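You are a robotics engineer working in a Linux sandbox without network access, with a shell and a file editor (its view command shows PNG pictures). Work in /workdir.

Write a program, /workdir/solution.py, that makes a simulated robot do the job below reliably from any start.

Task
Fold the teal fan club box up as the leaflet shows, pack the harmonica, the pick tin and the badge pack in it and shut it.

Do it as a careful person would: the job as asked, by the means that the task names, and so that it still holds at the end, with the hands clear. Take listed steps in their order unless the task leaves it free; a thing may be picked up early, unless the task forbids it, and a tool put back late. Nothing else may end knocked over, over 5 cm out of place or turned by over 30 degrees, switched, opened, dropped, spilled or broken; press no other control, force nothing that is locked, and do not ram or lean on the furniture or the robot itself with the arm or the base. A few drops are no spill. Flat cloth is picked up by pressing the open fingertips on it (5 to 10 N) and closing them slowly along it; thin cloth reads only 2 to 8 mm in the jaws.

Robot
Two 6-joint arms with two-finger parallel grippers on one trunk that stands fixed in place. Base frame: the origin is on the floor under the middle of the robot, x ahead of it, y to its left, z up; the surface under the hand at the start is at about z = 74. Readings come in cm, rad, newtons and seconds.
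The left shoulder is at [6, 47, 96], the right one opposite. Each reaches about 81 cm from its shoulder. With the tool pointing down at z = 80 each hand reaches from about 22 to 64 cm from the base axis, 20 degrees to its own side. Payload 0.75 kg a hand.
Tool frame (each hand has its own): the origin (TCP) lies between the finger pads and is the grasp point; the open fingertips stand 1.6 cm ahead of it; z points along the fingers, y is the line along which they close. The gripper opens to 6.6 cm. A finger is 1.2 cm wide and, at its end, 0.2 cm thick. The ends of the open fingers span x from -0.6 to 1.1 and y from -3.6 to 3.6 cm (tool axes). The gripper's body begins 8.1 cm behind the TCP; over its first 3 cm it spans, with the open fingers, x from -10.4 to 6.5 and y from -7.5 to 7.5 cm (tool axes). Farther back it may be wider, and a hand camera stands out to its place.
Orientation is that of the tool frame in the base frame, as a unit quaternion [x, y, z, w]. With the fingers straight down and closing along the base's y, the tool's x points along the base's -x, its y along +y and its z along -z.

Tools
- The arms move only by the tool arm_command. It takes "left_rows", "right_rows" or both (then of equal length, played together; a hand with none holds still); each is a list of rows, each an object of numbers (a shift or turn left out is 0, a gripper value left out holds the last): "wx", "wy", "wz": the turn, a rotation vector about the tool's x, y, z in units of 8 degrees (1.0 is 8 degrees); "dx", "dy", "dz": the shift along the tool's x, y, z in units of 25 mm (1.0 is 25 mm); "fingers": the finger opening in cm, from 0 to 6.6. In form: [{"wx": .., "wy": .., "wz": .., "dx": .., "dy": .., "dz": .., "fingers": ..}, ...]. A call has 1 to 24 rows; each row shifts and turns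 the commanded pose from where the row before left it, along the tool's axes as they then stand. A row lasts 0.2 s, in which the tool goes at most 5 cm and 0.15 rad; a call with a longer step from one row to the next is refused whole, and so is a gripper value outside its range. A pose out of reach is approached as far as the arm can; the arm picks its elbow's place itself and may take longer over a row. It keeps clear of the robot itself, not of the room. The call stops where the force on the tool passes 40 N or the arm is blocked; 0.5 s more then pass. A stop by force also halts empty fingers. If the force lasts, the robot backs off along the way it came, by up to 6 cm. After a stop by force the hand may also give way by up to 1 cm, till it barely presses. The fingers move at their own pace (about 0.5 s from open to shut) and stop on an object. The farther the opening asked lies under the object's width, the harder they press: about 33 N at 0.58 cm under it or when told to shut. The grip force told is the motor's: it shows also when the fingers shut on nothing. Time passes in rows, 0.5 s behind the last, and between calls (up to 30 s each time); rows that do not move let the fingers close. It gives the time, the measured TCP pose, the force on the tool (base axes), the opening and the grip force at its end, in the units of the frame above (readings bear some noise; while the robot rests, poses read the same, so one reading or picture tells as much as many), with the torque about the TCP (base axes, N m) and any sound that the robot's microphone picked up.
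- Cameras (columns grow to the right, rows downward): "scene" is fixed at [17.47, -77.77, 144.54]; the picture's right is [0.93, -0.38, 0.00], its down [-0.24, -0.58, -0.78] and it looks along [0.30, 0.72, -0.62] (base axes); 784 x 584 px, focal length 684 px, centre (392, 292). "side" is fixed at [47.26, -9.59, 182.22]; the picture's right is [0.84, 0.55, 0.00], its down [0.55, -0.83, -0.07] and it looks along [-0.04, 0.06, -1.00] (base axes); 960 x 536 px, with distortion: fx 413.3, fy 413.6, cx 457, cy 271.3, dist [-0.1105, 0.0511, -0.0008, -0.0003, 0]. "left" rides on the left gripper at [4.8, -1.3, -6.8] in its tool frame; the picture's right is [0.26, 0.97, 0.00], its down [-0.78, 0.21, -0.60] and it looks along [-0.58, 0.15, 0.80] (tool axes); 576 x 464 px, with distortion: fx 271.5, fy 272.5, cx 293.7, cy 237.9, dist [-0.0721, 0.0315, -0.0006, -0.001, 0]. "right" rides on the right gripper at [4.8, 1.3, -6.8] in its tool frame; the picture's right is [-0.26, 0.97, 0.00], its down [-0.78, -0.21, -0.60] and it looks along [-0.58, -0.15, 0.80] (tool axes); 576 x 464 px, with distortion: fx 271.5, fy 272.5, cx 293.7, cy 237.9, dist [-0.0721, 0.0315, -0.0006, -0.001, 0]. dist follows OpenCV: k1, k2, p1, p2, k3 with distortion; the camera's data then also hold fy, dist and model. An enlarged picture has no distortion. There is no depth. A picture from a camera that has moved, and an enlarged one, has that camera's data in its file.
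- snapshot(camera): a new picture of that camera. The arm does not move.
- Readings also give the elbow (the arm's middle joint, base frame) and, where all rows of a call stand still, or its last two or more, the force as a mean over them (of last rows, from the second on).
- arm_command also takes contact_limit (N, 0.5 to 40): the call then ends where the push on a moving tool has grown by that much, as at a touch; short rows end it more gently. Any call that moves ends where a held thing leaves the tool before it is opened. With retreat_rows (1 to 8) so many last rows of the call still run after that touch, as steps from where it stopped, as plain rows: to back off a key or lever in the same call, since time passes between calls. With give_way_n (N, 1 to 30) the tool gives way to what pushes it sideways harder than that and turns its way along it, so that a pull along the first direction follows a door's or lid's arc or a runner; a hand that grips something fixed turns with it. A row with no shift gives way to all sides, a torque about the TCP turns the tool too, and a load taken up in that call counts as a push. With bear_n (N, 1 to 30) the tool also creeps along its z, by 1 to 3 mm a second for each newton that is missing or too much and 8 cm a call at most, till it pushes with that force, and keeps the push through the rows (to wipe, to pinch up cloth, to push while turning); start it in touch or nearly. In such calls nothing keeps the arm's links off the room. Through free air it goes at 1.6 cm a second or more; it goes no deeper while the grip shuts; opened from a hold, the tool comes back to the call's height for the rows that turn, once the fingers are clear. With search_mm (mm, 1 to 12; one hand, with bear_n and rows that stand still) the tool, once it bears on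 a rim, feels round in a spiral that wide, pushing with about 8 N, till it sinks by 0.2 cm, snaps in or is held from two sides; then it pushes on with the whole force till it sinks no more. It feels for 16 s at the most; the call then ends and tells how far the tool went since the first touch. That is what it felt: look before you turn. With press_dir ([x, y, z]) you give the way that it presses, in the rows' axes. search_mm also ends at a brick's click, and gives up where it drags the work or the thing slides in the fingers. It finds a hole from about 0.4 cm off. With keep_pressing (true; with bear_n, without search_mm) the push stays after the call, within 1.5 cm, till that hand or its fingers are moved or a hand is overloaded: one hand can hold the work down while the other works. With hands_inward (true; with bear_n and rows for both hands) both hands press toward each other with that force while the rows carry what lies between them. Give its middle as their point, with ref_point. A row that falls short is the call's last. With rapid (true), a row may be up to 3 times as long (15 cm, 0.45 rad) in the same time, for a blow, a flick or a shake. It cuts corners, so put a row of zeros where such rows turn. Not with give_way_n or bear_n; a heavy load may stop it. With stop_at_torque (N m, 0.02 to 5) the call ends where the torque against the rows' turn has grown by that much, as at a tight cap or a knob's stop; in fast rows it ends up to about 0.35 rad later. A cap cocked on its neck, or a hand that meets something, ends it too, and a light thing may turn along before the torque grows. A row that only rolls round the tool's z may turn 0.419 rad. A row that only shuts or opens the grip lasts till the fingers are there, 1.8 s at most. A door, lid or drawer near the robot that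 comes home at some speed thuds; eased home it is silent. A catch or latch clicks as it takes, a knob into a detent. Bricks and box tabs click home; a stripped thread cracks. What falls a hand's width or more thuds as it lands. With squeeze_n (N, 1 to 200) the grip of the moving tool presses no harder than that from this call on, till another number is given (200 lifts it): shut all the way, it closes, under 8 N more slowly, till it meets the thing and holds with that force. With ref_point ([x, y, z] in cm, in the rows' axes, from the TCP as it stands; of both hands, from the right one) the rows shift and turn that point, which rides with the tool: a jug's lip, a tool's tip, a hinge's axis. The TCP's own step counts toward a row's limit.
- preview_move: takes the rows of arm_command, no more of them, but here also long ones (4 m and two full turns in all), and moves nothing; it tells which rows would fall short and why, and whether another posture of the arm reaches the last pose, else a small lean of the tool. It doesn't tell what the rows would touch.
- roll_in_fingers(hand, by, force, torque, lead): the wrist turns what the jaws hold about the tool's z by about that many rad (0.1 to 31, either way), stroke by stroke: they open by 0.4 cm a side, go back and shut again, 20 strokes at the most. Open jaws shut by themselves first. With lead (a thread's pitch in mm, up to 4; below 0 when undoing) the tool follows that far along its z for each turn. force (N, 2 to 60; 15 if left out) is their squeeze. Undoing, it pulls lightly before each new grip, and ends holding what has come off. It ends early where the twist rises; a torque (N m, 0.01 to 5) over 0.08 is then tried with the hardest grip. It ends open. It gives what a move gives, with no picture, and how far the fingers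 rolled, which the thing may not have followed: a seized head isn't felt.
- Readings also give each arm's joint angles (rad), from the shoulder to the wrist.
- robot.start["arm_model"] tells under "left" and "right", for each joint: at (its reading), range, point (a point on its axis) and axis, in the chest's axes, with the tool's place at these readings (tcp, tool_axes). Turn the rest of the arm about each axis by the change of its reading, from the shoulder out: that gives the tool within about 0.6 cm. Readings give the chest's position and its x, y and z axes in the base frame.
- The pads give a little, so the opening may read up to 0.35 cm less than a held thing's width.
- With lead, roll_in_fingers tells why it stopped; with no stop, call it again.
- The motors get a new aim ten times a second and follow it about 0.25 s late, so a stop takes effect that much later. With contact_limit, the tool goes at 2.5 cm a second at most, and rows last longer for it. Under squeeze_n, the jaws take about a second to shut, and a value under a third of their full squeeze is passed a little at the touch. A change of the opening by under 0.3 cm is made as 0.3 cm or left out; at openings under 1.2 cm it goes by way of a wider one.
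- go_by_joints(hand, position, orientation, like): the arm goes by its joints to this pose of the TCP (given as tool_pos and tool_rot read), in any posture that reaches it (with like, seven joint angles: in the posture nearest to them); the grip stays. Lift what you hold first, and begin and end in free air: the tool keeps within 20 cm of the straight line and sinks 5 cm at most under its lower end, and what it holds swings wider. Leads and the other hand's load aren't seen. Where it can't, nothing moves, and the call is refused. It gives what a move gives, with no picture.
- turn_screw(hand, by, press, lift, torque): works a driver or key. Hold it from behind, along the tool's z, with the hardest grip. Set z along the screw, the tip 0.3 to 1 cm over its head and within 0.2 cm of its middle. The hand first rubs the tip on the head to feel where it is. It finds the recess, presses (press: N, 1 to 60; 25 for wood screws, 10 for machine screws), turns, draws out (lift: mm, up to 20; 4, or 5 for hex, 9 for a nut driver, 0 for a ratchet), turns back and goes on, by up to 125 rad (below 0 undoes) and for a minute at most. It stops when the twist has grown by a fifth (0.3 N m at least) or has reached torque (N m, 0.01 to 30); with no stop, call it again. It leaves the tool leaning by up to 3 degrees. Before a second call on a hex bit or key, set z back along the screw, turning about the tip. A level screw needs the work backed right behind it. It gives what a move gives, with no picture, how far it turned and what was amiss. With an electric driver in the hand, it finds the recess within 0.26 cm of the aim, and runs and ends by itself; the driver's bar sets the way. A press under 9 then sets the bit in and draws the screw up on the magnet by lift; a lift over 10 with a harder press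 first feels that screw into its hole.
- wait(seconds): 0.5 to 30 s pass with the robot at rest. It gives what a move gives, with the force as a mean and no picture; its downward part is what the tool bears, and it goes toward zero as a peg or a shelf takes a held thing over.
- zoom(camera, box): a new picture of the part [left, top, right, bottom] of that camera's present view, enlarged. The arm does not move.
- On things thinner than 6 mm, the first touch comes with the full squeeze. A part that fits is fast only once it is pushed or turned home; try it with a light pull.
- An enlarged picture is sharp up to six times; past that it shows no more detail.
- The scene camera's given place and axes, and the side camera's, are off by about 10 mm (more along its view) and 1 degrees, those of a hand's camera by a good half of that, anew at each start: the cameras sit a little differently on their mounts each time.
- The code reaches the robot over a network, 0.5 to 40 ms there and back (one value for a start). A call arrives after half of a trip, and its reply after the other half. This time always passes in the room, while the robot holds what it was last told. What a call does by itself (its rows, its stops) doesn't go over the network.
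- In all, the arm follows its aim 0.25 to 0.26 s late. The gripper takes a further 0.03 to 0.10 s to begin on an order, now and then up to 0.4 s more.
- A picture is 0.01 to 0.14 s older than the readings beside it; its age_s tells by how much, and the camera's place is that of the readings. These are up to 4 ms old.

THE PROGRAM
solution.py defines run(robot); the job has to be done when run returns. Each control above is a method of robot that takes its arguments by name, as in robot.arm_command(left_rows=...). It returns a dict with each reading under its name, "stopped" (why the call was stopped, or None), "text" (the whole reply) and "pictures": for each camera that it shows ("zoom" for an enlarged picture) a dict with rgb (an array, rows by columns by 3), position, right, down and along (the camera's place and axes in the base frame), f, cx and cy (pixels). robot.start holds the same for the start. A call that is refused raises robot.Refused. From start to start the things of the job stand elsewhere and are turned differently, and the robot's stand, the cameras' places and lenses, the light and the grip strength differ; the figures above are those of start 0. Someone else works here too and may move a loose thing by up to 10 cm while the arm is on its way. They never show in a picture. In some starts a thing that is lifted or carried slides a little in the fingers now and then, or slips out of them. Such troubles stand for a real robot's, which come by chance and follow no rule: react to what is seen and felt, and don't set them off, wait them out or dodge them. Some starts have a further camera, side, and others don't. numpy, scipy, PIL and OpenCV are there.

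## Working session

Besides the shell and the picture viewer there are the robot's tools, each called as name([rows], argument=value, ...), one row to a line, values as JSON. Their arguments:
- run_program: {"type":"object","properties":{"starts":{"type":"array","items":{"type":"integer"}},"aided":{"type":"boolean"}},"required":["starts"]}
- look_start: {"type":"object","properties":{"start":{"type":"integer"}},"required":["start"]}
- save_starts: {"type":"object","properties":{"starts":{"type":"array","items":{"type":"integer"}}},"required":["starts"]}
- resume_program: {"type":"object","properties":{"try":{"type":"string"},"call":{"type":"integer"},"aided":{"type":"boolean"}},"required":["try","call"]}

Start 0 reads:
time: 0.0
left_tool_pos: [30.37, 18.16, 107.77]
left_tool_rot: [0.002, 1.0, 0.005, -0.004]
left_ft_force: [0.1, -0.7, 0.1]
left_ft_torque: [0.03, 0.01, 0.03]
left_grip_width: 6.59
left_grasp_force: 0.1
left_joint angles: [0.869, 0.072, 0.0, 1.424, 0.0, 1.66, 0.866]
left_elbow: [11.21, 40.81, 125.52]
right_tool_pos: [33.94, -9.03, 100.09]
right_tool_rot: [-0.003, 1.0, -0.005, -0.005]
right_ft_force: [0.1, 0.4, 0.8]
right_ft_torque: [0.0, -0.04, -0.01]
right_grip_width: 6.59
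right_grasp_force: 0.1
right_joint angles: [0.935, 0.412, 0.0, 1.192, 0.002, 1.552, 0.93]
right_elbow: [16.38, -32.89, 121.11]
chest position: [-0.02, -0.01, 96.0]
chest axes: [[1.0, -0.0002, 0.0], [0.0002, 1.0, 0.0], [0.0, 0.0, 1.0]]
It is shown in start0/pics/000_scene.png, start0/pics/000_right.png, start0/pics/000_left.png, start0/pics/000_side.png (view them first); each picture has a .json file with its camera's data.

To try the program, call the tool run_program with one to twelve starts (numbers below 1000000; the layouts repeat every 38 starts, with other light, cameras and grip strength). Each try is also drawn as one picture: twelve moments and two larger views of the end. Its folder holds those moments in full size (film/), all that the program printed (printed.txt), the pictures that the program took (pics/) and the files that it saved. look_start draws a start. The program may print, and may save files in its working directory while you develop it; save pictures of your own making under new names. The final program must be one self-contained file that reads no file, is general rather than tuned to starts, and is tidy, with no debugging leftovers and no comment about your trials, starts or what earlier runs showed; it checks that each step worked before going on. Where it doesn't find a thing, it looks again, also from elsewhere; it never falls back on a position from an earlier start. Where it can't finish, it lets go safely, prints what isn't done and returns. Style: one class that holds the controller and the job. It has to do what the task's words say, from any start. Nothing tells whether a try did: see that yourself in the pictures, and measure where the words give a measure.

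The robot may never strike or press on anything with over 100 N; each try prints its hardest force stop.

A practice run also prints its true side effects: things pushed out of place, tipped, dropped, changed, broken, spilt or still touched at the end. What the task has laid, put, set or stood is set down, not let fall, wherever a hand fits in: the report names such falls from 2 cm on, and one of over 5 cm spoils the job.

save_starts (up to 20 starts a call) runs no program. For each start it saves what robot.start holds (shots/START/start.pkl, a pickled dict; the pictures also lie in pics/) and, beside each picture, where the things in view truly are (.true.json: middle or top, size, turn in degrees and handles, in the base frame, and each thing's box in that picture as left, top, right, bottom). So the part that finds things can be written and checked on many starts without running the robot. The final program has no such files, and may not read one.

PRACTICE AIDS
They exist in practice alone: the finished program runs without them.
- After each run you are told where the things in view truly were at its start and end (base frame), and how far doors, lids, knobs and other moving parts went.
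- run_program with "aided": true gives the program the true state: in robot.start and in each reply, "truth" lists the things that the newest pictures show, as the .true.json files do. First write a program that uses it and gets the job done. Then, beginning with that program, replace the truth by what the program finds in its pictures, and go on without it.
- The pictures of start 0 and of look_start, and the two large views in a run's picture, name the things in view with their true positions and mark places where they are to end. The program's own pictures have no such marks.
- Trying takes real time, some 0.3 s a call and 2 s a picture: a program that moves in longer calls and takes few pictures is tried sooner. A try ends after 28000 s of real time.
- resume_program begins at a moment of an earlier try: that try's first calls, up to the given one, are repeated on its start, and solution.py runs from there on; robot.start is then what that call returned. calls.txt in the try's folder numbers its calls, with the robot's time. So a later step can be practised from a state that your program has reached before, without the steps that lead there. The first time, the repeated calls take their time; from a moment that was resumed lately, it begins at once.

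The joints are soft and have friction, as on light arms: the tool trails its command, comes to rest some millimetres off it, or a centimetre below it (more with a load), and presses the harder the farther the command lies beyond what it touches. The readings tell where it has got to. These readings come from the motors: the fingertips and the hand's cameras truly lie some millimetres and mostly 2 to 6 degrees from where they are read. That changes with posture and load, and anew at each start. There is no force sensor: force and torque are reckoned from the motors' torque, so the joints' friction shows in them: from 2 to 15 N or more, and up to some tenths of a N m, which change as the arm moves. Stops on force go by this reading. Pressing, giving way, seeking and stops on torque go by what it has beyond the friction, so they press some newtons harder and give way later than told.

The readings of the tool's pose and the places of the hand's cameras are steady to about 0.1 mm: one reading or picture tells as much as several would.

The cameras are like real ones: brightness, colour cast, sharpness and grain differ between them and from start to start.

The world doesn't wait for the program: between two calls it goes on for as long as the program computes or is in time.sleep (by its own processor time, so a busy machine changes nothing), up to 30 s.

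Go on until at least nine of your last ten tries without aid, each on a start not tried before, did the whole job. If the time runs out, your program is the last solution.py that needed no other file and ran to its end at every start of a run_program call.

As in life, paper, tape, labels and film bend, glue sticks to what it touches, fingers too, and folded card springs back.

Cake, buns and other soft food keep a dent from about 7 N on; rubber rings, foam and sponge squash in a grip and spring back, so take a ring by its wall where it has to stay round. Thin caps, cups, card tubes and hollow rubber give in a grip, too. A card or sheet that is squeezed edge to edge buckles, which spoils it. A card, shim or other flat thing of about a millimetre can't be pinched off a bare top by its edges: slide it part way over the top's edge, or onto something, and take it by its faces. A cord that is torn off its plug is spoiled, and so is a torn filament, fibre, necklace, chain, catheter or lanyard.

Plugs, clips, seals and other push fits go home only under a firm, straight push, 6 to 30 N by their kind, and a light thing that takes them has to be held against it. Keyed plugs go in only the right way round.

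```bash
cd /workdir; ls -laR . | head -60; for f in start0/pics/*.json; do echo $f; cat $f; echo; done; nproc; free -g; python3 -V; pip list 2>/dev/null | head -60
```

```text
.:
total 16
drwxr-xr-x  4 agent agent 4096 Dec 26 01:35 .
drwxr-xr-x 22 root  root  4096 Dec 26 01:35 ..
drwxr-xr-x  2 agent agent 4096 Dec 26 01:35 pics
drwxr-xr-x  3 agent agent 4096 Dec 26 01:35 start0

./pics:
total 8
drwxr-xr-x 2 agent agent 4096 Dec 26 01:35 .
drwxr-xr-x 4 agent agent 4096 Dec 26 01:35 ..

./start0:
total 12
drwxr-xr-x 3 agent agent 4096 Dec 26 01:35 .
drwxr-xr-x 4 agent agent 4096 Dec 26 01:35 ..
drwxr-xr-x 2 agent agent 4096 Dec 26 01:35 pics

./start0/pics:
total 2328
drwxr-xr-x 2 agent agent   4096 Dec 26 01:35 .
drwxr-xr-x 3 agent agent   4096 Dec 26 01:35 ..
-rw-r--r-- 1 agent agent    273 Jan  1  1970 000_left.json
-rw-r--r-- 1 agent agent 357032 Jan  1  1970 000_left.png
-rw-r--r-- 1 agent agent    277 Jan  1  1970 000_right.json
-rw-r--r-- 1 agent agent 393804 Jan  1  1970 000_right.png
-rw-r--r-- 1 agent agent    197 Jan  1  1970 000_scene.json
-rw-r--r-- 1 agent agent 760574 Jan  1  1970 000_scene.png
-rw-r--r-- 1 agent agent    272 Jan  1  1970 000_side.json
-rw-r--r-- 1 agent agent 835805 Jan  1  1970 000_side.png
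start0/pics/000_left.json
{"position": [25.69, 16.87, 114.58], "right": [-0.2523, 0.9676, 0.0115], "down": [0.7813, 0.1967, 0.5924], "along": [0.571, 0.1585, -0.8056], "f": 271.5, "cx": 293.7, "cy": 237.9, "fy": 272.5, "dist": [-0.0721, 0.0315, -0.0006, -0.001, 0], "model": "radial", "age_s": 0.03}
start0/pics/000_right.json
{"position": [29.35, -7.83, 106.84], "right": [0.2522, 0.9675, -0.0133], "down": [0.7821, -0.1958, 0.5916], "along": [0.5698, -0.1597, -0.8062], "f": 271.5, "cx": 293.7, "cy": 237.9, "fy": 272.5, "dist": [-0.0721, 0.0315, -0.0006, -0.001, 0], "model": "radial", "age_s": 0.025}
start0/pics/000_scene.json
{"position": [17.47, -77.77, 144.54], "right": [0.9254, -0.3789, 0.0], "down": [-0.2363, -0.5771, -0.7817], "along": [0.2962, 0.7235, -0.6236], "f": 684.4, "cx": 392.0, "cy": 292.0, "age_s": 0.094}
start0/pics/000_side.json
{"position": [47.26, -9.59, 182.22], "right": [0.8351, 0.55, 0.0], "down": [0.5487, -0.8331, -0.0706], "along": [-0.0388, 0.059, -0.9975], "f": 413.3, "cx": 457.0, "cy": 271.3, "fy": 413.6, "dist": [-0.1105, 0.0511, -0.0008, -0.0003, 0], "model": "radial", "age_s": 0.122}
2
               total        used        free      shared  buff/cache   available
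Mem:               3           0           3           0           0           3
Swap:              0           0           0
Python 3.13.15
```

View /workdir/start0/pics/000_scene.png

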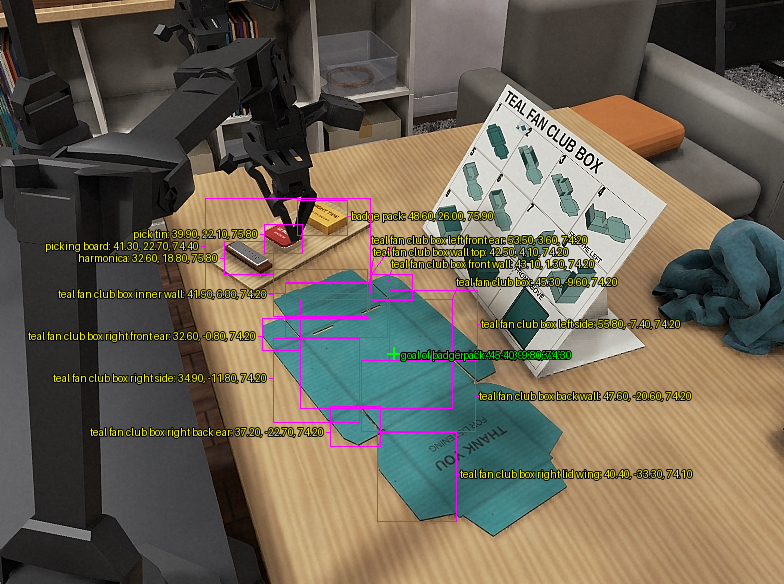

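View /workdir/start0/pics/000_right.png

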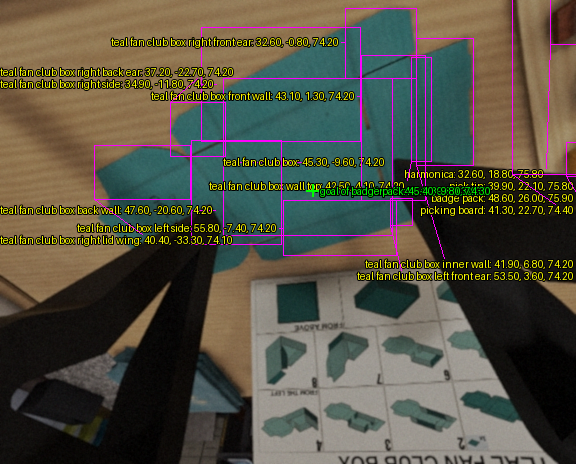

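View /workdir/start0/pics/000_left.png

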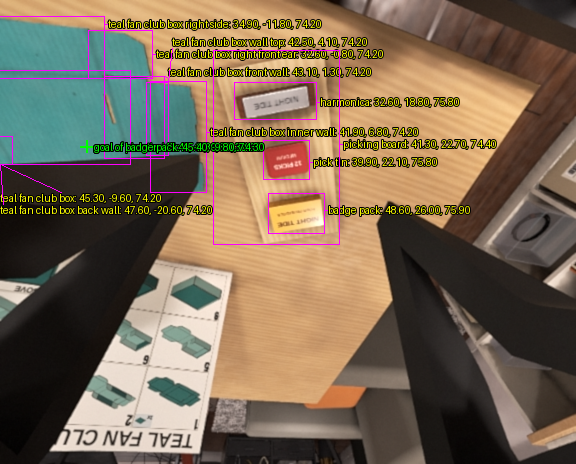

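View /workdir/start0/pics/000_side.png

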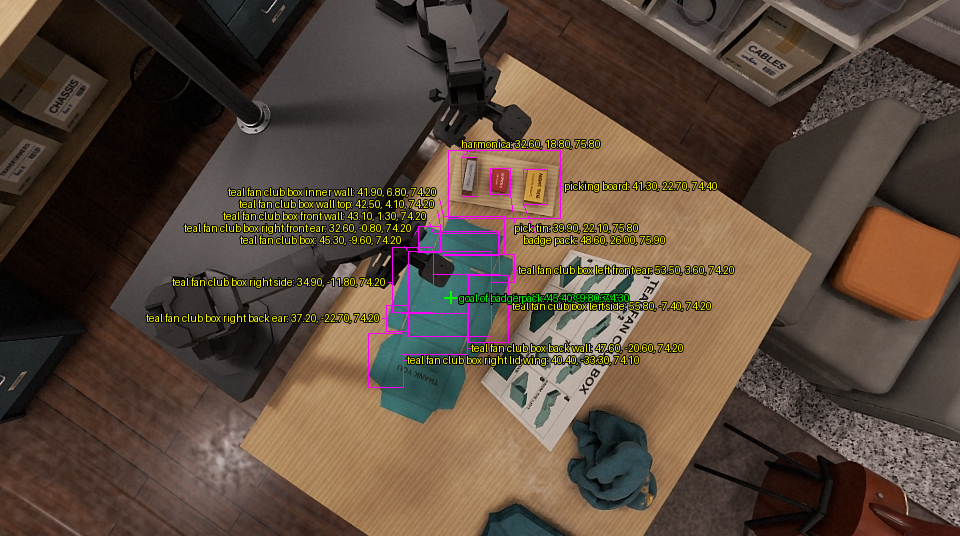

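save_starts(starts=[0,1,2,3,4,5,6,7,8,9,10,11,12,13,14,15,16,17,18,19])

```text
shots/0: start.pkl, pics/000_scene.true.json, pics/000_right.true.json, pics/000_left.true.json, pics/000_side.true.json
shots/1: start.pkl, pics/000_scene.true.json, pics/000_right.true.json, pics/000_left.true.json, pics/000_side.true.json
shots/2: start.pkl, pics/000_scene.true.json, pics/000_right.true.json, pics/000_left.true.json, pics/000_side.true.json
shots/3: start.pkl, pics/000_scene.true.json, pics/000_right.true.json, pics/000_left.true.json, pics/000_side.true.json
shots/4: start.pkl, pics/000_scene.true.json, pics/000_right.true.json, pics/000_left.true.json, pics/000_side.true.json
shots/5: start.pkl, pics/000_scene.true.json, pics/000_right.true.json, pics/000_left.true.json, pics/000_side.true.json
shots/6: start.pkl, pics/000_scene.true.json, pics/000_right.true.json, pics/000_left.true.json, pics/000_side.true.json
shots/7: start.pkl, pics/000_scene.true.json, pics/000_right.true.json, pics/000_left.true.json, pics/000_side.true.json
shots/8: start.pkl, pics/000_scene.true.json, pics/000_right.true.json, pics/000_left.true.json, pics/000_side.true.json
shots/9: start.pkl, pics/000_scene.true.json, pics/000_right.true.json, pics/000_left.true.json, pics/000_side.true.json
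shots/10: start.pkl, pics/000_scene.true.json, pics/000_right.true.json, pics/000_left.true.json, pics/000_side.true.json
shots/11: start.pkl, pics/000_scene.true.json, pics/000_right.true.json, pics/000_left.true.json, pics/000_side.true.json
shots/12: start.pkl, pics/000_scene.true.json, pics/000_right.true.json, pics/000_left.true.json, pics/000_side.true.json
shots/13: start.pkl, pics/000_scene.true.json, pics/000_right.true.json, pics/000_left.true.json, pics/000_side.true.json
shots/14: start.pkl, pics/000_scene.true.json, pics/000_right.true.json, pics/000_left.true.json, pics/000_side.true.json
shots/15: start.pkl, pics/000_scene.true.json, pics/000_right.true.json, pics/000_left.true.json, pics/000_side.true.json
shots/16: start.pkl, pics/000_scene.true.json, pics/000_right.true.json, pics/000_left.true.json, pics/000_side.true.json
shots/17: start.pkl, pics/000_scene.true.json, pics/000_right.true.json, pics/000_left.true.json, pics/000_side.true.json
shots/18: start.pkl, pics/000_scene.true.json, pics/000_right.true.json, pics/000_left.true.json, pics/000_side.true.json
shots/19: start.pkl, pics/000_scene.true.json, pics/000_right.true.json, pics/000_left.true.json, pics/000_side.true.json
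```

```bash
cd /workdir; cat > solution.py <<'E'
import numpy as np
from PIL import Image
def run(robot):
    s=robot.start
    print({k:(v if k not in('pictures',) else list(v)) for k,v in s.items()})
    print(dir(robot))
    r=robot.zoom(camera='scene',box=[420,80,680,380])
    r=robot.zoom(camera='scene',box=[450,100,580,230])
    r=robot.zoom(camera='scene',box=[530,140,660,270])
    r=robot.zoom(camera='scene',box=[430,170,560,300])
    r=robot.zoom(camera='scene',box=[490,220,620,370])
    r=robot.zoom(camera='scene',box=[250,250,580,550])
    r=robot.zoom(camera='right',box=[240,260,480,464])
    r=robot.zoom(camera='right',box=[80,0,490,290])
    r=robot.zoom(camera='side',box=[470,240,670,460])
    r=robot.zoom(camera='side',box=[350,200,530,430])
    print({k:(v if k not in('pictures',) else {a:{c:d for c,d in b.items() if c!='rgb'} for a,b in v.items()}) for k,v in r.items()})
E
```

```text
(no output)
```

run_program(starts=[0], aided=true)

```text
start 0: the program ran to its end; ended at 0 s after 10 calls; force stops 0; side effects: none; picture: runs/002_start0/film.png
truly, at the start (base frame, cm): teal fan club box middle [45.3, -9.6, 74.2], turned -168.0 degrees; harmonica middle [32.6, 18.8, 75.8], turned -66.0 degrees; teal fan club box inside top [45.4, -9.8, 74.3], turned -168.0 degrees; pick tin middle [39.9, 22.1, 75.8], turned -66.0 degrees; badge pack middle [48.6, 26.0, 75.9], turned -66.0 degrees; teal fan club box right side middle [34.9, -11.8, 74.2], turned to -0.0 degrees (shut 90.0, open 0.0); teal fan club box right front ear middle [32.6, -0.8, 74.2], turned to -0.0 degrees (shut 90.0, open 0.0); teal fan club box front wall middle [43.1, 1.3, 74.2], turned to -0.0 degrees (shut 90.0, open 0.0); teal fan club box right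 back ear middle [37.2, -22.7, 74.2], turned to -0.0 degrees (shut 90.0, open 0.0); teal fan club box wall top middle [42.5, 4.1, 74.2], turned to -0.0 degrees (shut 90.0, open 0.0); teal fan club box inner wall middle [41.9, 6.8, 74.2], turned to 0.0 degrees (shut 90.0, open 0.0); teal fan club box back wall middle [47.6, -20.6, 74.2], turned to -0.1 degrees (shut 90.0, open 0.0); teal fan club box left side middle [55.8, -7.4, 74.2], turned to -0.0 degrees (shut 90.0, open 0.0); teal fan club box left front ear middle [53.5, 3.6, 74.2], turned to -0.0 degrees (shut 90.0, open 0.0); picking board middle [41.3, 22.7, 74.4], turned -66.0 degrees; teal fan club box right lid wing middle [40.4, -33.3, 74.1], turned to 0.0 degrees (shut 90.0, open 0.0)
truly, at the end (base frame, cm): teal fan club box middle [45.3, -9.6, 74.2], turned -168.0 degrees; harmonica middle [32.6, 18.8, 75.8], turned -66.0 degrees; teal fan club box inside top [45.4, -9.8, 74.3], turned -168.0 degrees; pick tin middle [39.9, 22.1, 75.8], turned -66.0 degrees; badge pack middle [48.6, 26.0, 75.9], turned -66.0 degrees; teal fan club box right side middle [34.9, -11.8, 74.2], turned to -0.0 degrees (shut 90.0, open 0.0); teal fan club box right front ear middle [32.6, -0.8, 74.2], turned to -0.0 degrees (shut 90.0, open 0.0); teal fan club box front wall middle [43.1, 1.3, 74.2], turned to -0.0 degrees (shut 90.0, open 0.0); teal fan club box right back ear middle [37.2, -22.7, 74.2], turned to -0.0 degrees (shut 90.0, open 0.0); teal fan club box wall top middle [42.5, 4.1, 74.2], turned to -0.0 degrees (shut 90.0, open 0.0); teal fan club box inner wall middle [41.9, 6.8, 74.2], turned to 0.0 degrees (shut 90.0, open 0.0); teal fan club box back wall middle [47.6, -20.6, 74.2], turned to -0.1 degrees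 (shut 90.0, open 0.0); teal fan club box left side middle [55.8, -7.4, 74.2], turned to -0.0 degrees (shut 90.0, open 0.0); teal fan club box left front ear middle [53.5, 3.6, 74.2], turned to -0.0 degrees (shut 90.0, open 0.0); picking board middle [41.3, 22.7, 74.4], turned -66.0 degrees; teal fan club box right lid wing middle [40.4, -33.3, 74.1], turned to 0.0 degrees (shut 90.0, open 0.0)
truly, parts that move: teal fan club box right side turns from 90 (shut) to 0 (open) degrees: -0 at the start, -0 to -0 on the way, -0 at the end; teal fan club box right front ear turns from 90 (shut) to 0 (open) degrees: -0 at the start, -0 to -0 on the way, -0 at the end; teal fan club box front wall turns from 90 (shut) to 0 (open) degrees: -0 at the start, -0 to -0 on the way, -0 at the end; teal fan club box right back ear turns from 90 (shut) to 0 (open) degrees: -0 at the start, -0 to -0 on the way, -0 at the end; teal fan club box wall top turns from 90 (shut) to 0 (open) degrees: -0 at the start, -0 to -0 on the way, -0 at the end; teal fan club box inner wall turns from 90 (shut) to 0 (open) degrees: 0 at the start, 0 to 0 on the way, 0 at the end; teal fan club box back wall turns from 90 (shut) to 0 (open) degrees: -0.1 at the start, -0.1 to -0.1 on the way, -0.1 at the end; teal fan club box left side turns from 90 (shut) to 0 (open) degrees: -0 at the start, -0 to -0 on the way, -0 at the end
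5.9], 'size': [8.5, 5.0, 2.0], 'yaw': -66.0, 'tilt': 0, 'foot_top_z': [74.9, 76.9]}, {'name': 'teal fan club box right side', 'centre': [34.9, -11.8, 74.2], 'moves': 'turns', 'axis': [-0.2, 0.98, 0.0], 'pivot': [37.4, -11.3, 74.2], 'now': -0.0, 'shut_open': [90.0, 0.0]}, {'name': 'teal fan club box right front ear', 'centre': [32.6, -0.8, 74.2], 'handles': [[32.6, 1.5, 74.2]], 'moves': 'turns', 'axis': [0.98, 0.2, 0.0], 'pivot': [33.1, -3.7, 74.2], 'now': -0.0, 'shut_open': [90.0, 0.0]}, {'name': 'teal fan club box front wall', 'centre': [43.1, 1.3, 74.2], 'moves': 'turns', 'axis': [0.98, 0.2, 0.0], 'pivot': [43.6, -1.1, 74.2], 'now': -0.0, 'shut_open': [90.0, 0.0]}, {'name': 'teal fan club box right back ear', 'centre': [37.2, -22.7, 74.2], 'handles': [[38.1, -24.7, 74.2]], 'moves': 'turns', 'axis': [-0.98, -0.2, 0.0], 'pivot': [36.6, -20.0, 74.2], 'now': -0.0, 'shut_open': [90.0, 0.0]}, {'name': 'teal fan club box wall top', 'centre': [42.5, 4.1, 74.2], 'moves': 'turns', 'axis': [0.98, 0.2, 0.0], 'pivot': [42.5, 3.7, 74.2], 'now': -0.0, 'shut_open': [90.0, 0.0]}, {'name': 'teal fan club box inner wall', 'centre': [41.9, 6.8, 74.2], 'handles': [[41.6, 8.5, 74.2]], 'moves': 'turns', 'axis': [0.98, 0.2, 0.0], 'pivot': [42.4, 4.4, 74.2], 'now': 0.0, 'shut_open': [90.0, 0.0]}, {'name': 'teal fan club box back wall', 'centre': [47.6, -20.6, 74.2], 'moves': 'turns', 'axis': [-0.98, -0.2, 0.0], 'pivot': [47.1, -18.1, 74.2], 'now': -0.1, 'shut_open': [90.0, 0.0]}, {'name': 'teal fan club box left side', 'centre': [55.8, -7.4, 74.2], 'moves': 'turns', 'axis': [0.2, -0.98, 0.0], 'pivot': [53.3, -8.0, 74.2], 'now': -0.0, 'shut_open': [90.0, 0.0]}, {'name': 'teal fan club box left front ear', 'centre': [53.5, 3.6, 74.2], 'handles': [[52.0, 5.6, 74.2]], 'moves': 'turns', 'axis': [0.98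, 0.2, 0.0], 'pivot': [54.1, 0.7, 74.2], 'now': -0.0, 'shut_open': [90.0, 0.0]}, {'name': 'picking board', 'centre': [41.3, 22.7, 74.4], 'size': [14.0, 28.0, 0.9], 'yaw': -66.0, 'tilt': 0, 'foot_top_z': [74.0, 74.9]}, {'name': 'teal fan club box right lid wing', 'centre': [40.4, -33.3, 74.1], 'handles': [[39.3, -34.7, 74.1]], 'moves': 'turns', 'axis': [-0.2, 0.98, 0.0], 'pivot': [42.3, -32.6, 74.1], 'now': 0.0, 'shut_open': [90.0, 0.0]}], 'pictures': {'zoom': {'position': array([ 47.26,  -9.59, 182.22]), 'right': array([0.8351, 0.55  , 0.    ]), 'down': array([ 0.5487, -0.8331, -0.0706]), 'along': array([-0.0388,  0.059 , -0.9975]), 'f': 948.6, 'cx': 520.0, 'cy': 165.0, 'age_s': 0.072}}}
```

```bash
cd /workdir; ls -R runs | head -50; cat runs/002_start0/printed.txt | head -c 9000; echo; cat runs/002_start0/calls.txt; python3 -c "import numpy,scipy,cv2,PIL;print(numpy.__version__,scipy.__version__,cv2.__version__,PIL.__version__)"; python3 -c "import matplotlib"; python3 -c "import mujoco"; which gcc g++ cc
```

```text
runs:
002_start0

runs/002_start0:
calls.txt
film
film.png
pics
printed.txt
solution.py

runs/002_start0/film:
00_0s.png
01_0s.png
02_0s.png
03_0s.png
04_0s.png
05_0s.png
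06_0s.png
07_0s.png
08_0s.png
09_0s.png
10_0s.png
11_0s.png

runs/002_start0/pics:
000_left.json
000_left.png
000_right.json
000_right.png
000_scene.json
000_scene.png
000_side.json
000_side.png
001_zoom.json
001_zoom.png
002_zoom.json
002_zoom.png
003_zoom.json
003_zoom.png
004_zoom.json
004_zoom.png
005_zoom.json
005_zoom.png
006_zoom.json
006_zoom.png
007_zoom.json
007_zoom.png
008_zoom.json
008_zoom.png
{'stopped': None, 'text': 'time: 0.0\nleft_tool_pos: [30.37, 18.16, 107.77]\nleft_tool_rot: [0.002, 1.0, 0.005, -0.004]\nleft_ft_force: [0.1, -0.7, 0.1]\nleft_ft_torque: [0.03, 0.01, 0.03]\nleft_grip_width: 6.59\nleft_grasp_force: 0.1\nleft_joint angles: [0.869, 0.072, 0.0, 1.424, 0.0, 1.66, 0.866]\nleft_elbow: [11.21, 40.81, 125.52]\nright_tool_pos: [33.94, -9.03, 100.09]\nright_tool_rot: [-0.003, 1.0, -0.005, -0.005]\nright_ft_force: [0.1, 0.4, 0.8]\nright_ft_torque: [0.0, -0.04, -0.01]\nright_grip_width: 6.59\nright_grasp_force: 0.1\nright_joint angles: [0.935, 0.412, 0.0, 1.192, 0.002, 1.552, 0.93]\nright_elbow: [16.38, -32.89, 121.11]\nchest position: [-0.02, -0.01, 96.0]\nchest axes: [[1.0, -0.0002, 0.0], [0.0002, 1.0, 0.0], [0.0, 0.0, 1.0]]', 'time': 0.0, 'left_tool_pos': [30.37, 18.16, 107.77], 'left_tool_rot': [0.002, 1.0, 0.005, -0.004], 'left_ft_force': [0.1, -0.7, 0.1], 'left_ft_torque': [0.03, 0.01, 0.03], 'left_grip_width': 6.59, 'left_grasp_force': 0.1, 'left_joint angles': [0.869, 0.072, 0.0, 1.424, 0.0, 1.66, 0.866], 'left_elbow': [11.21, 40.81, 125.52], 'right_tool_pos': [33.94, -9.03, 100.09], 'right_tool_rot': [-0.003, 1.0, -0.005, -0.005], 'right_ft_force': [0.1, 0.4, 0.8], 'right_ft_torque': [0.0, -0.04, -0.01], 'right_grip_width': 6.59, 'right_grasp_force': 0.1, 'right_joint angles': [0.935, 0.412, 0.0, 1.192, 0.002, 1.552, 0.93], 'right_elbow':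 [16.38, -32.89, 121.11], 'chest position': [-0.02, -0.01, 96.0], 'chest axes': [[1.0, -0.0002, 0.0], [0.0002, 1.0, 0.0], [0.0, 0.0, 1.0]], 'truth': [{'name': 'teal fan club box', 'centre': [45.3, -9.6, 74.2], 'size': [16.3, 17.3, 0.3], 'yaw': -168.0, 'tilt': 0, 'foot_top_z': [74.0, 74.3]}, {'name': 'harmonica', 'centre': [32.6, 18.8, 75.8], 'size': [10.2, 2.7, 1.9], 'yaw': -66.0, 'tilt': 0, 'foot_top_z': [74.9, 76.8]}, {'name': 'teal fan club box inside', 'top': [45.4, -9.8, 74.3], 'size': [13.6, 13.6], 'yaw': -168.0}, {'name': 'pick tin', 'centre': [39.9, 22.1, 75.8], 'size': [6.2, 4.6, 1.9], 'yaw': -66.0, 'tilt': 0, 'foot_top_z': [74.9, 76.8]}, {'name': 'badge pack', 'centre': [48.6, 26.0, 75.9], 'size': [8.5, 5.0, 2.0], 'yaw': -66.0, 'tilt': 0, 'foot_top_z': [74.9, 76.9]}, {'name': 'teal fan club box right side', 'centre': [34.9, -11.8, 74.2], 'moves': 'turns', 'axis': [-0.2, 0.98, 0.0], 'pivot': [37.4, -11.3, 74.2], 'now': -0.0, 'shut_open': [90.0, 0.0]}, {'name': 'teal fan club box right front ear', 'centre': [32.6, -0.8, 74.2], 'handles': [[32.6, 1.5, 74.2]], 'moves': 'turns', 'axis': [0.98, 0.2, 0.0], 'pivot': [33.1, -3.7, 74.2], 'now': -0.0, 'shut_open': [90.0, 0.0]}, {'name': 'teal fan club box front wall', 'centre': [43.1, 1.3, 74.2], 'moves': 'turns', 'axis': [0.98, 0.2, 0.0], 'pivot': [43.6, -1.1, 74.2], 'now': -0.0, 'shut_open': [90.0, 0.0]}, {'name': 'teal fan club box right back ear', 'centre': [37.2, -22.7, 74.2], 'handles': [[38.1, -24.7, 74.2]], 'moves': 'turns', 'axis': [-0.98, -0.2, 0.0], 'pivot': [36.6, -20.0, 74.2], 'now': -0.0, 'shut_open': [90.0, 0.0]}, {'name': 'teal fan club box wall top', 'centre': [42.5, 4.1, 74.2], 'moves': 'turns', 'axis': [0.98, 0.2, 0.0], 'pivot': [42.5, 3.7, 74.2], 'now': -0.0, 'shut_open': [90.0, 0.0]}, {'name': 'teal fan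 club box inner wall', 'centre': [41.9, 6.8, 74.2], 'handles': [[41.6, 8.5, 74.2]], 'moves': 'turns', 'axis': [0.98, 0.2, 0.0], 'pivot': [42.4, 4.4, 74.2], 'now': 0.0, 'shut_open': [90.0, 0.0]}, {'name': 'teal fan club box back wall', 'centre': [47.6, -20.6, 74.2], 'moves': 'turns', 'axis': [-0.98, -0.2, 0.0], 'pivot': [47.1, -18.1, 74.2], 'now': -0.1, 'shut_open': [90.0, 0.0]}, {'name': 'teal fan club box left side', 'centre': [55.8, -7.4, 74.2], 'moves': 'turns', 'axis': [0.2, -0.98, 0.0], 'pivot': [53.3, -8.0, 74.2], 'now': -0.0, 'shut_open': [90.0, 0.0]}, {'name': 'teal fan club box left front ear', 'centre': [53.5, 3.6, 74.2], 'handles': [[52.0, 5.6, 74.2]], 'moves': 'turns', 'axis': [0.98, 0.2, 0.0], 'pivot': [54.1, 0.7, 74.2], 'now': -0.0, 'shut_open': [90.0, 0.0]}, {'name': 'picking board', 'centre': [41.3, 22.7, 74.4], 'size': [14.0, 28.0, 0.9], 'yaw': -66.0, 'tilt': 0, 'foot_top_z': [74.0, 74.9]}, {'name': 'teal fan club box right lid wing', 'centre': [40.4, -33.3, 74.1], 'handles': [[39.3, -34.7, 74.1]], 'moves': 'turns', 'axis': [-0.2, 0.98, 0.0], 'pivot': [42.3, -32.6, 74.1], 'now': 0.0, 'shut_open': [90.0, 0.0]}], 'pictures': ['scene', 'right', 'left', 'side'], 'arm_model': {'left': {'at': [0.86917, 0.07208, 0.0, 1.42349, 0.00035, 1.65946, 0.86533], 'range': [[-3.05433, 3.05433], [-1.81514, 1.22173], [0.0, 0.0], [0.03491, 3.10669], [-3.05433, 3.05433], [-1.8326, 2.19911], [-3.05433, 3.05433]], 'point': [[6.0, 47.0, -4.8], [6.0, 47.0, 0.0], [6.0, 47.0, 0.0], [11.23, 40.82, 29.49], [24.1, 25.58, 31.0], [30.54, 17.97, 31.75], [30.45, 18.07, 21.28]], 'axis': [[0.0, 0.0, -1.0], [0.7638, 0.6455, 0.0], [0.0, 0.0, 0.0], [0.7638, 0.6455, 0.0], [-0.6437, 0.7616, -0.0752], [0.7638, 0.6455, -0.0003], [0.0088, -0.01, 0.9999]], 'slides': [False, False, False, False, False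, False, False], 'tcp': [30.37, 18.17, 11.78], 'tool_axes': [[-1.0, 0.0029, 0.008], [0.003, 0.9999, 0.0099], [-0.008, 0.01, -0.9999]]}, 'right': {'at': [0.93567, 0.41277, 0.0, 1.19258, 0.00192, 1.5516, 0.92974], 'range': [[-3.05433, 3.05433], [-1.81514, 1.22173], [0.0, 0.0], [0.03491, 3.10669], [-3.05433, 3.05433], [-1.8326, 2.19911], [-3.05433, 3.05433]], 'point': [[6.0, -47.0, -4.81], [6.0, -47.0, 0.0], [6.0, -47.0, 0.0], [16.38, -32.92, 25.09], [28.24, -16.83, 24.41], [34.17, -8.79, 24.06], [34.05, -8.91, 13.59]], 'axis': [[0.0, 0.0, 1.0], [-0.805, 0.5933, 0.0], [0.0, 0.0, 0.0], [-0.805, 0.5933, 0.0], [0.593, 0.8045, -0.0344], [-0.8049, 0.5934, 0.0019], [-0.0106, -0.0111, -0.9999]], 'slides': [False, False, False, False, False, False, False], 'tcp': [33.96, -9.01, 4.09], 'tool_axes': [[-0.9999, -0.005, 0.0098], [-0.0051, 0.9999, -0.011], [-0.0098, -0.0111, -0.9999]]}}}
['Refused', '__class__', '__delattr__', '__dict__', '__dir__', '__doc__', '__eq__', '__firstlineno__', '__format__', '__ge__', '__getattr__', '__getattribute__', '__getstate__', '__gt__', '__hash__', '__init__', '__init_subclass__', '__le__', '__lt__', '__module__', '__ne__', '__new__', '__reduce__', '__reduce_ex__', '__repr__', '__setattr__', '__sizeof__', '__static_attributes__', '__str__', '__subclasshook__', '__weakref__', '_answer', '_n', 'start']
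{'stopped': None, 'text': '2.30 times; it has an f, cx and cy of its own', '2.30 times; it has an f, cx and cy of its own': '', 'truth': [{'name': 'teal fan club box', 'centre': [45.3, -9.6, 74.2], 'size': [16.3, 17.3, 0.3], 'yaw': -168.0, 'tilt': 0, 'foot_top_z': [74.0, 74.3]}, {'name': 'harmonica', 'centre': [32.6, 18.8, 75.8], 'size': [10.2, 2.7, 1.9], 'yaw': -66.0, 'tilt': 0, 'foot_top_z': [74.9, 76.8]}, {'name': 'teal fan club box inside', 'top': [45.4, -9.8, 74.3], 'size': [13.6, 13.6], 'yaw': -168.0}, {'name': 'pick tin', 'centre': [39.9, 22.1, 75.8], 'size': [6.2, 4.6, 1.9], 'yaw': -66.0, 'tilt': 0, 'foot_top_z': [74.9, 76.8]}, {'name': 'badge pack', 'centre': [48.6, 26.0, 75.9], 'size': [8.5, 5.0, 2.0], 'yaw': -66.0, 'tilt': 0, 'foot_top_z': [74.9, 76.9]}, {'name': 'teal fan club box right side', 'centre': [34.9, -11.8, 74.2], 'moves': 'turns', 'axis': [-0.2, 0.98, 0.0], 'pivot': [37.4, -11.3, 74.2], 'now': -0.0, 'shut_open': [90.0, 0.0]}, {'name': 'teal fan club box right front ear', 'centre': [32.6, -0.8, 74.2], 'handles': [[32.6, 1.5, 74.2]], 'moves': 'turns', 'axis': [0.98, 0.2, 0.0], 'pivot': [33.1, -3.7, 74.2], 'now': -0.0, 'shut_open': [90.0, 0.0]}, {'name': 'teal fan club box front wall', 'centre': [43.1, 1.3, 74.2], 'moves': 'turns', 'axis': [0.98, 0.2, 0.0], 'pivot': [43.6, -1.1, 74.2], 'now': -0.0, 'shut_open': [90.0, 0.0]}, {'name': 'teal fan club box right back ear', 'centre': [37.2, -22.7, 74.2], 'handles': [[38.1, -24.7, 74.2]], 'moves': 'turns', 'axis': [-0.98, -0.2, 0.0], 'pivot': [36.6, -20.0, 74.2], 'now': -0.0, 'shut_open': [90.0, 0.0]}, {'name': 'teal fan club box wall top', 'centre': [42.5, 4.1, 74.2], 'moves': 'turns', 'axis': [0.98, 0.2, 0.0], 'pivot': [42.5, 3.7, 74.2], 'now': -0.0, 'shut_open': [90.0, 0.0]}, {'name': 'teal fan club box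 inner wall', 'centre': [41.9, 6.8, 74.2], 'handles': [[41.6, 8.5, 74.2]], 'moves': 'turns', 'axis': [0.98, 0.2, 0.0], 'pivot': [42.4, 4.4, 74.2], 'now': 0.0, 'shut_open': [90.0, 0.0]}, {'name': 'teal fan club box back wall', 'centre': [47.6, -20.6, 74.2], 'moves': 'turns', 'axis': [-0.98, -0.2, 0.0], 'pivot': [47.1, -18.1, 74.2], 'now': -0.1, 'shut_open': [90.0, 0.0]}, {'name': 'teal fan club box left side', 'centre': [55.8, -7.4, 74.2], 'moves': 'turns', 'axis': [0.2, -0.98, 0.0], 'pivot': [53.3, -8.0, 74.2], 'now': -0.0, 'shut_open': [90.0, 0.0]}, {'name': 'teal fan club box left front ear', 'centre': [53.5, 3.6, 74.2], 'handles': [[52.0, 5.6, 74.2]], 'moves': 'turns', 'axis': [0.98, 0.2, 0.0], 'pivot': [54.1, 0.7, 74.2], 'now': -0.0, 'shut_open': [90.0, 0.0]}, {'name': 'picking board', 'centre': [41.3, 22.7, 74.4], 'size': [14.0, 28.0, 0.9], 'yaw'
1 0.0 s zoom
2 0.1 s zoom
3 0.1 s zoom
4 0.1 s zoom
5 0.1 s zoom
6 0.1 s zoom
7 0.1 s zoom
8 0.1 s zoom
9 0.1 s zoom
10 0.1 s zoom
2.3.5 1.16.1 4.12.0 12.3.0Traceback (most recent call last):
  File "<string>", line 1, in <module>
    import matplotlib
ModuleNotFoundError: No module named 'matplotlib'
which: no gcc in (/usr/local/sbin:/usr/local/bin:/usr/sbin:/usr/bin:/sbin:/bin)
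which: no g++ in (/usr/local/sbin:/usr/local/bin:/usr/sbin:/usr/bin:/sbin:/bin)
which: no cc in (/usr/local/sbin:/usr/local/bin:/usr/sbin:/usr/bin:/sbin:/bin)
```

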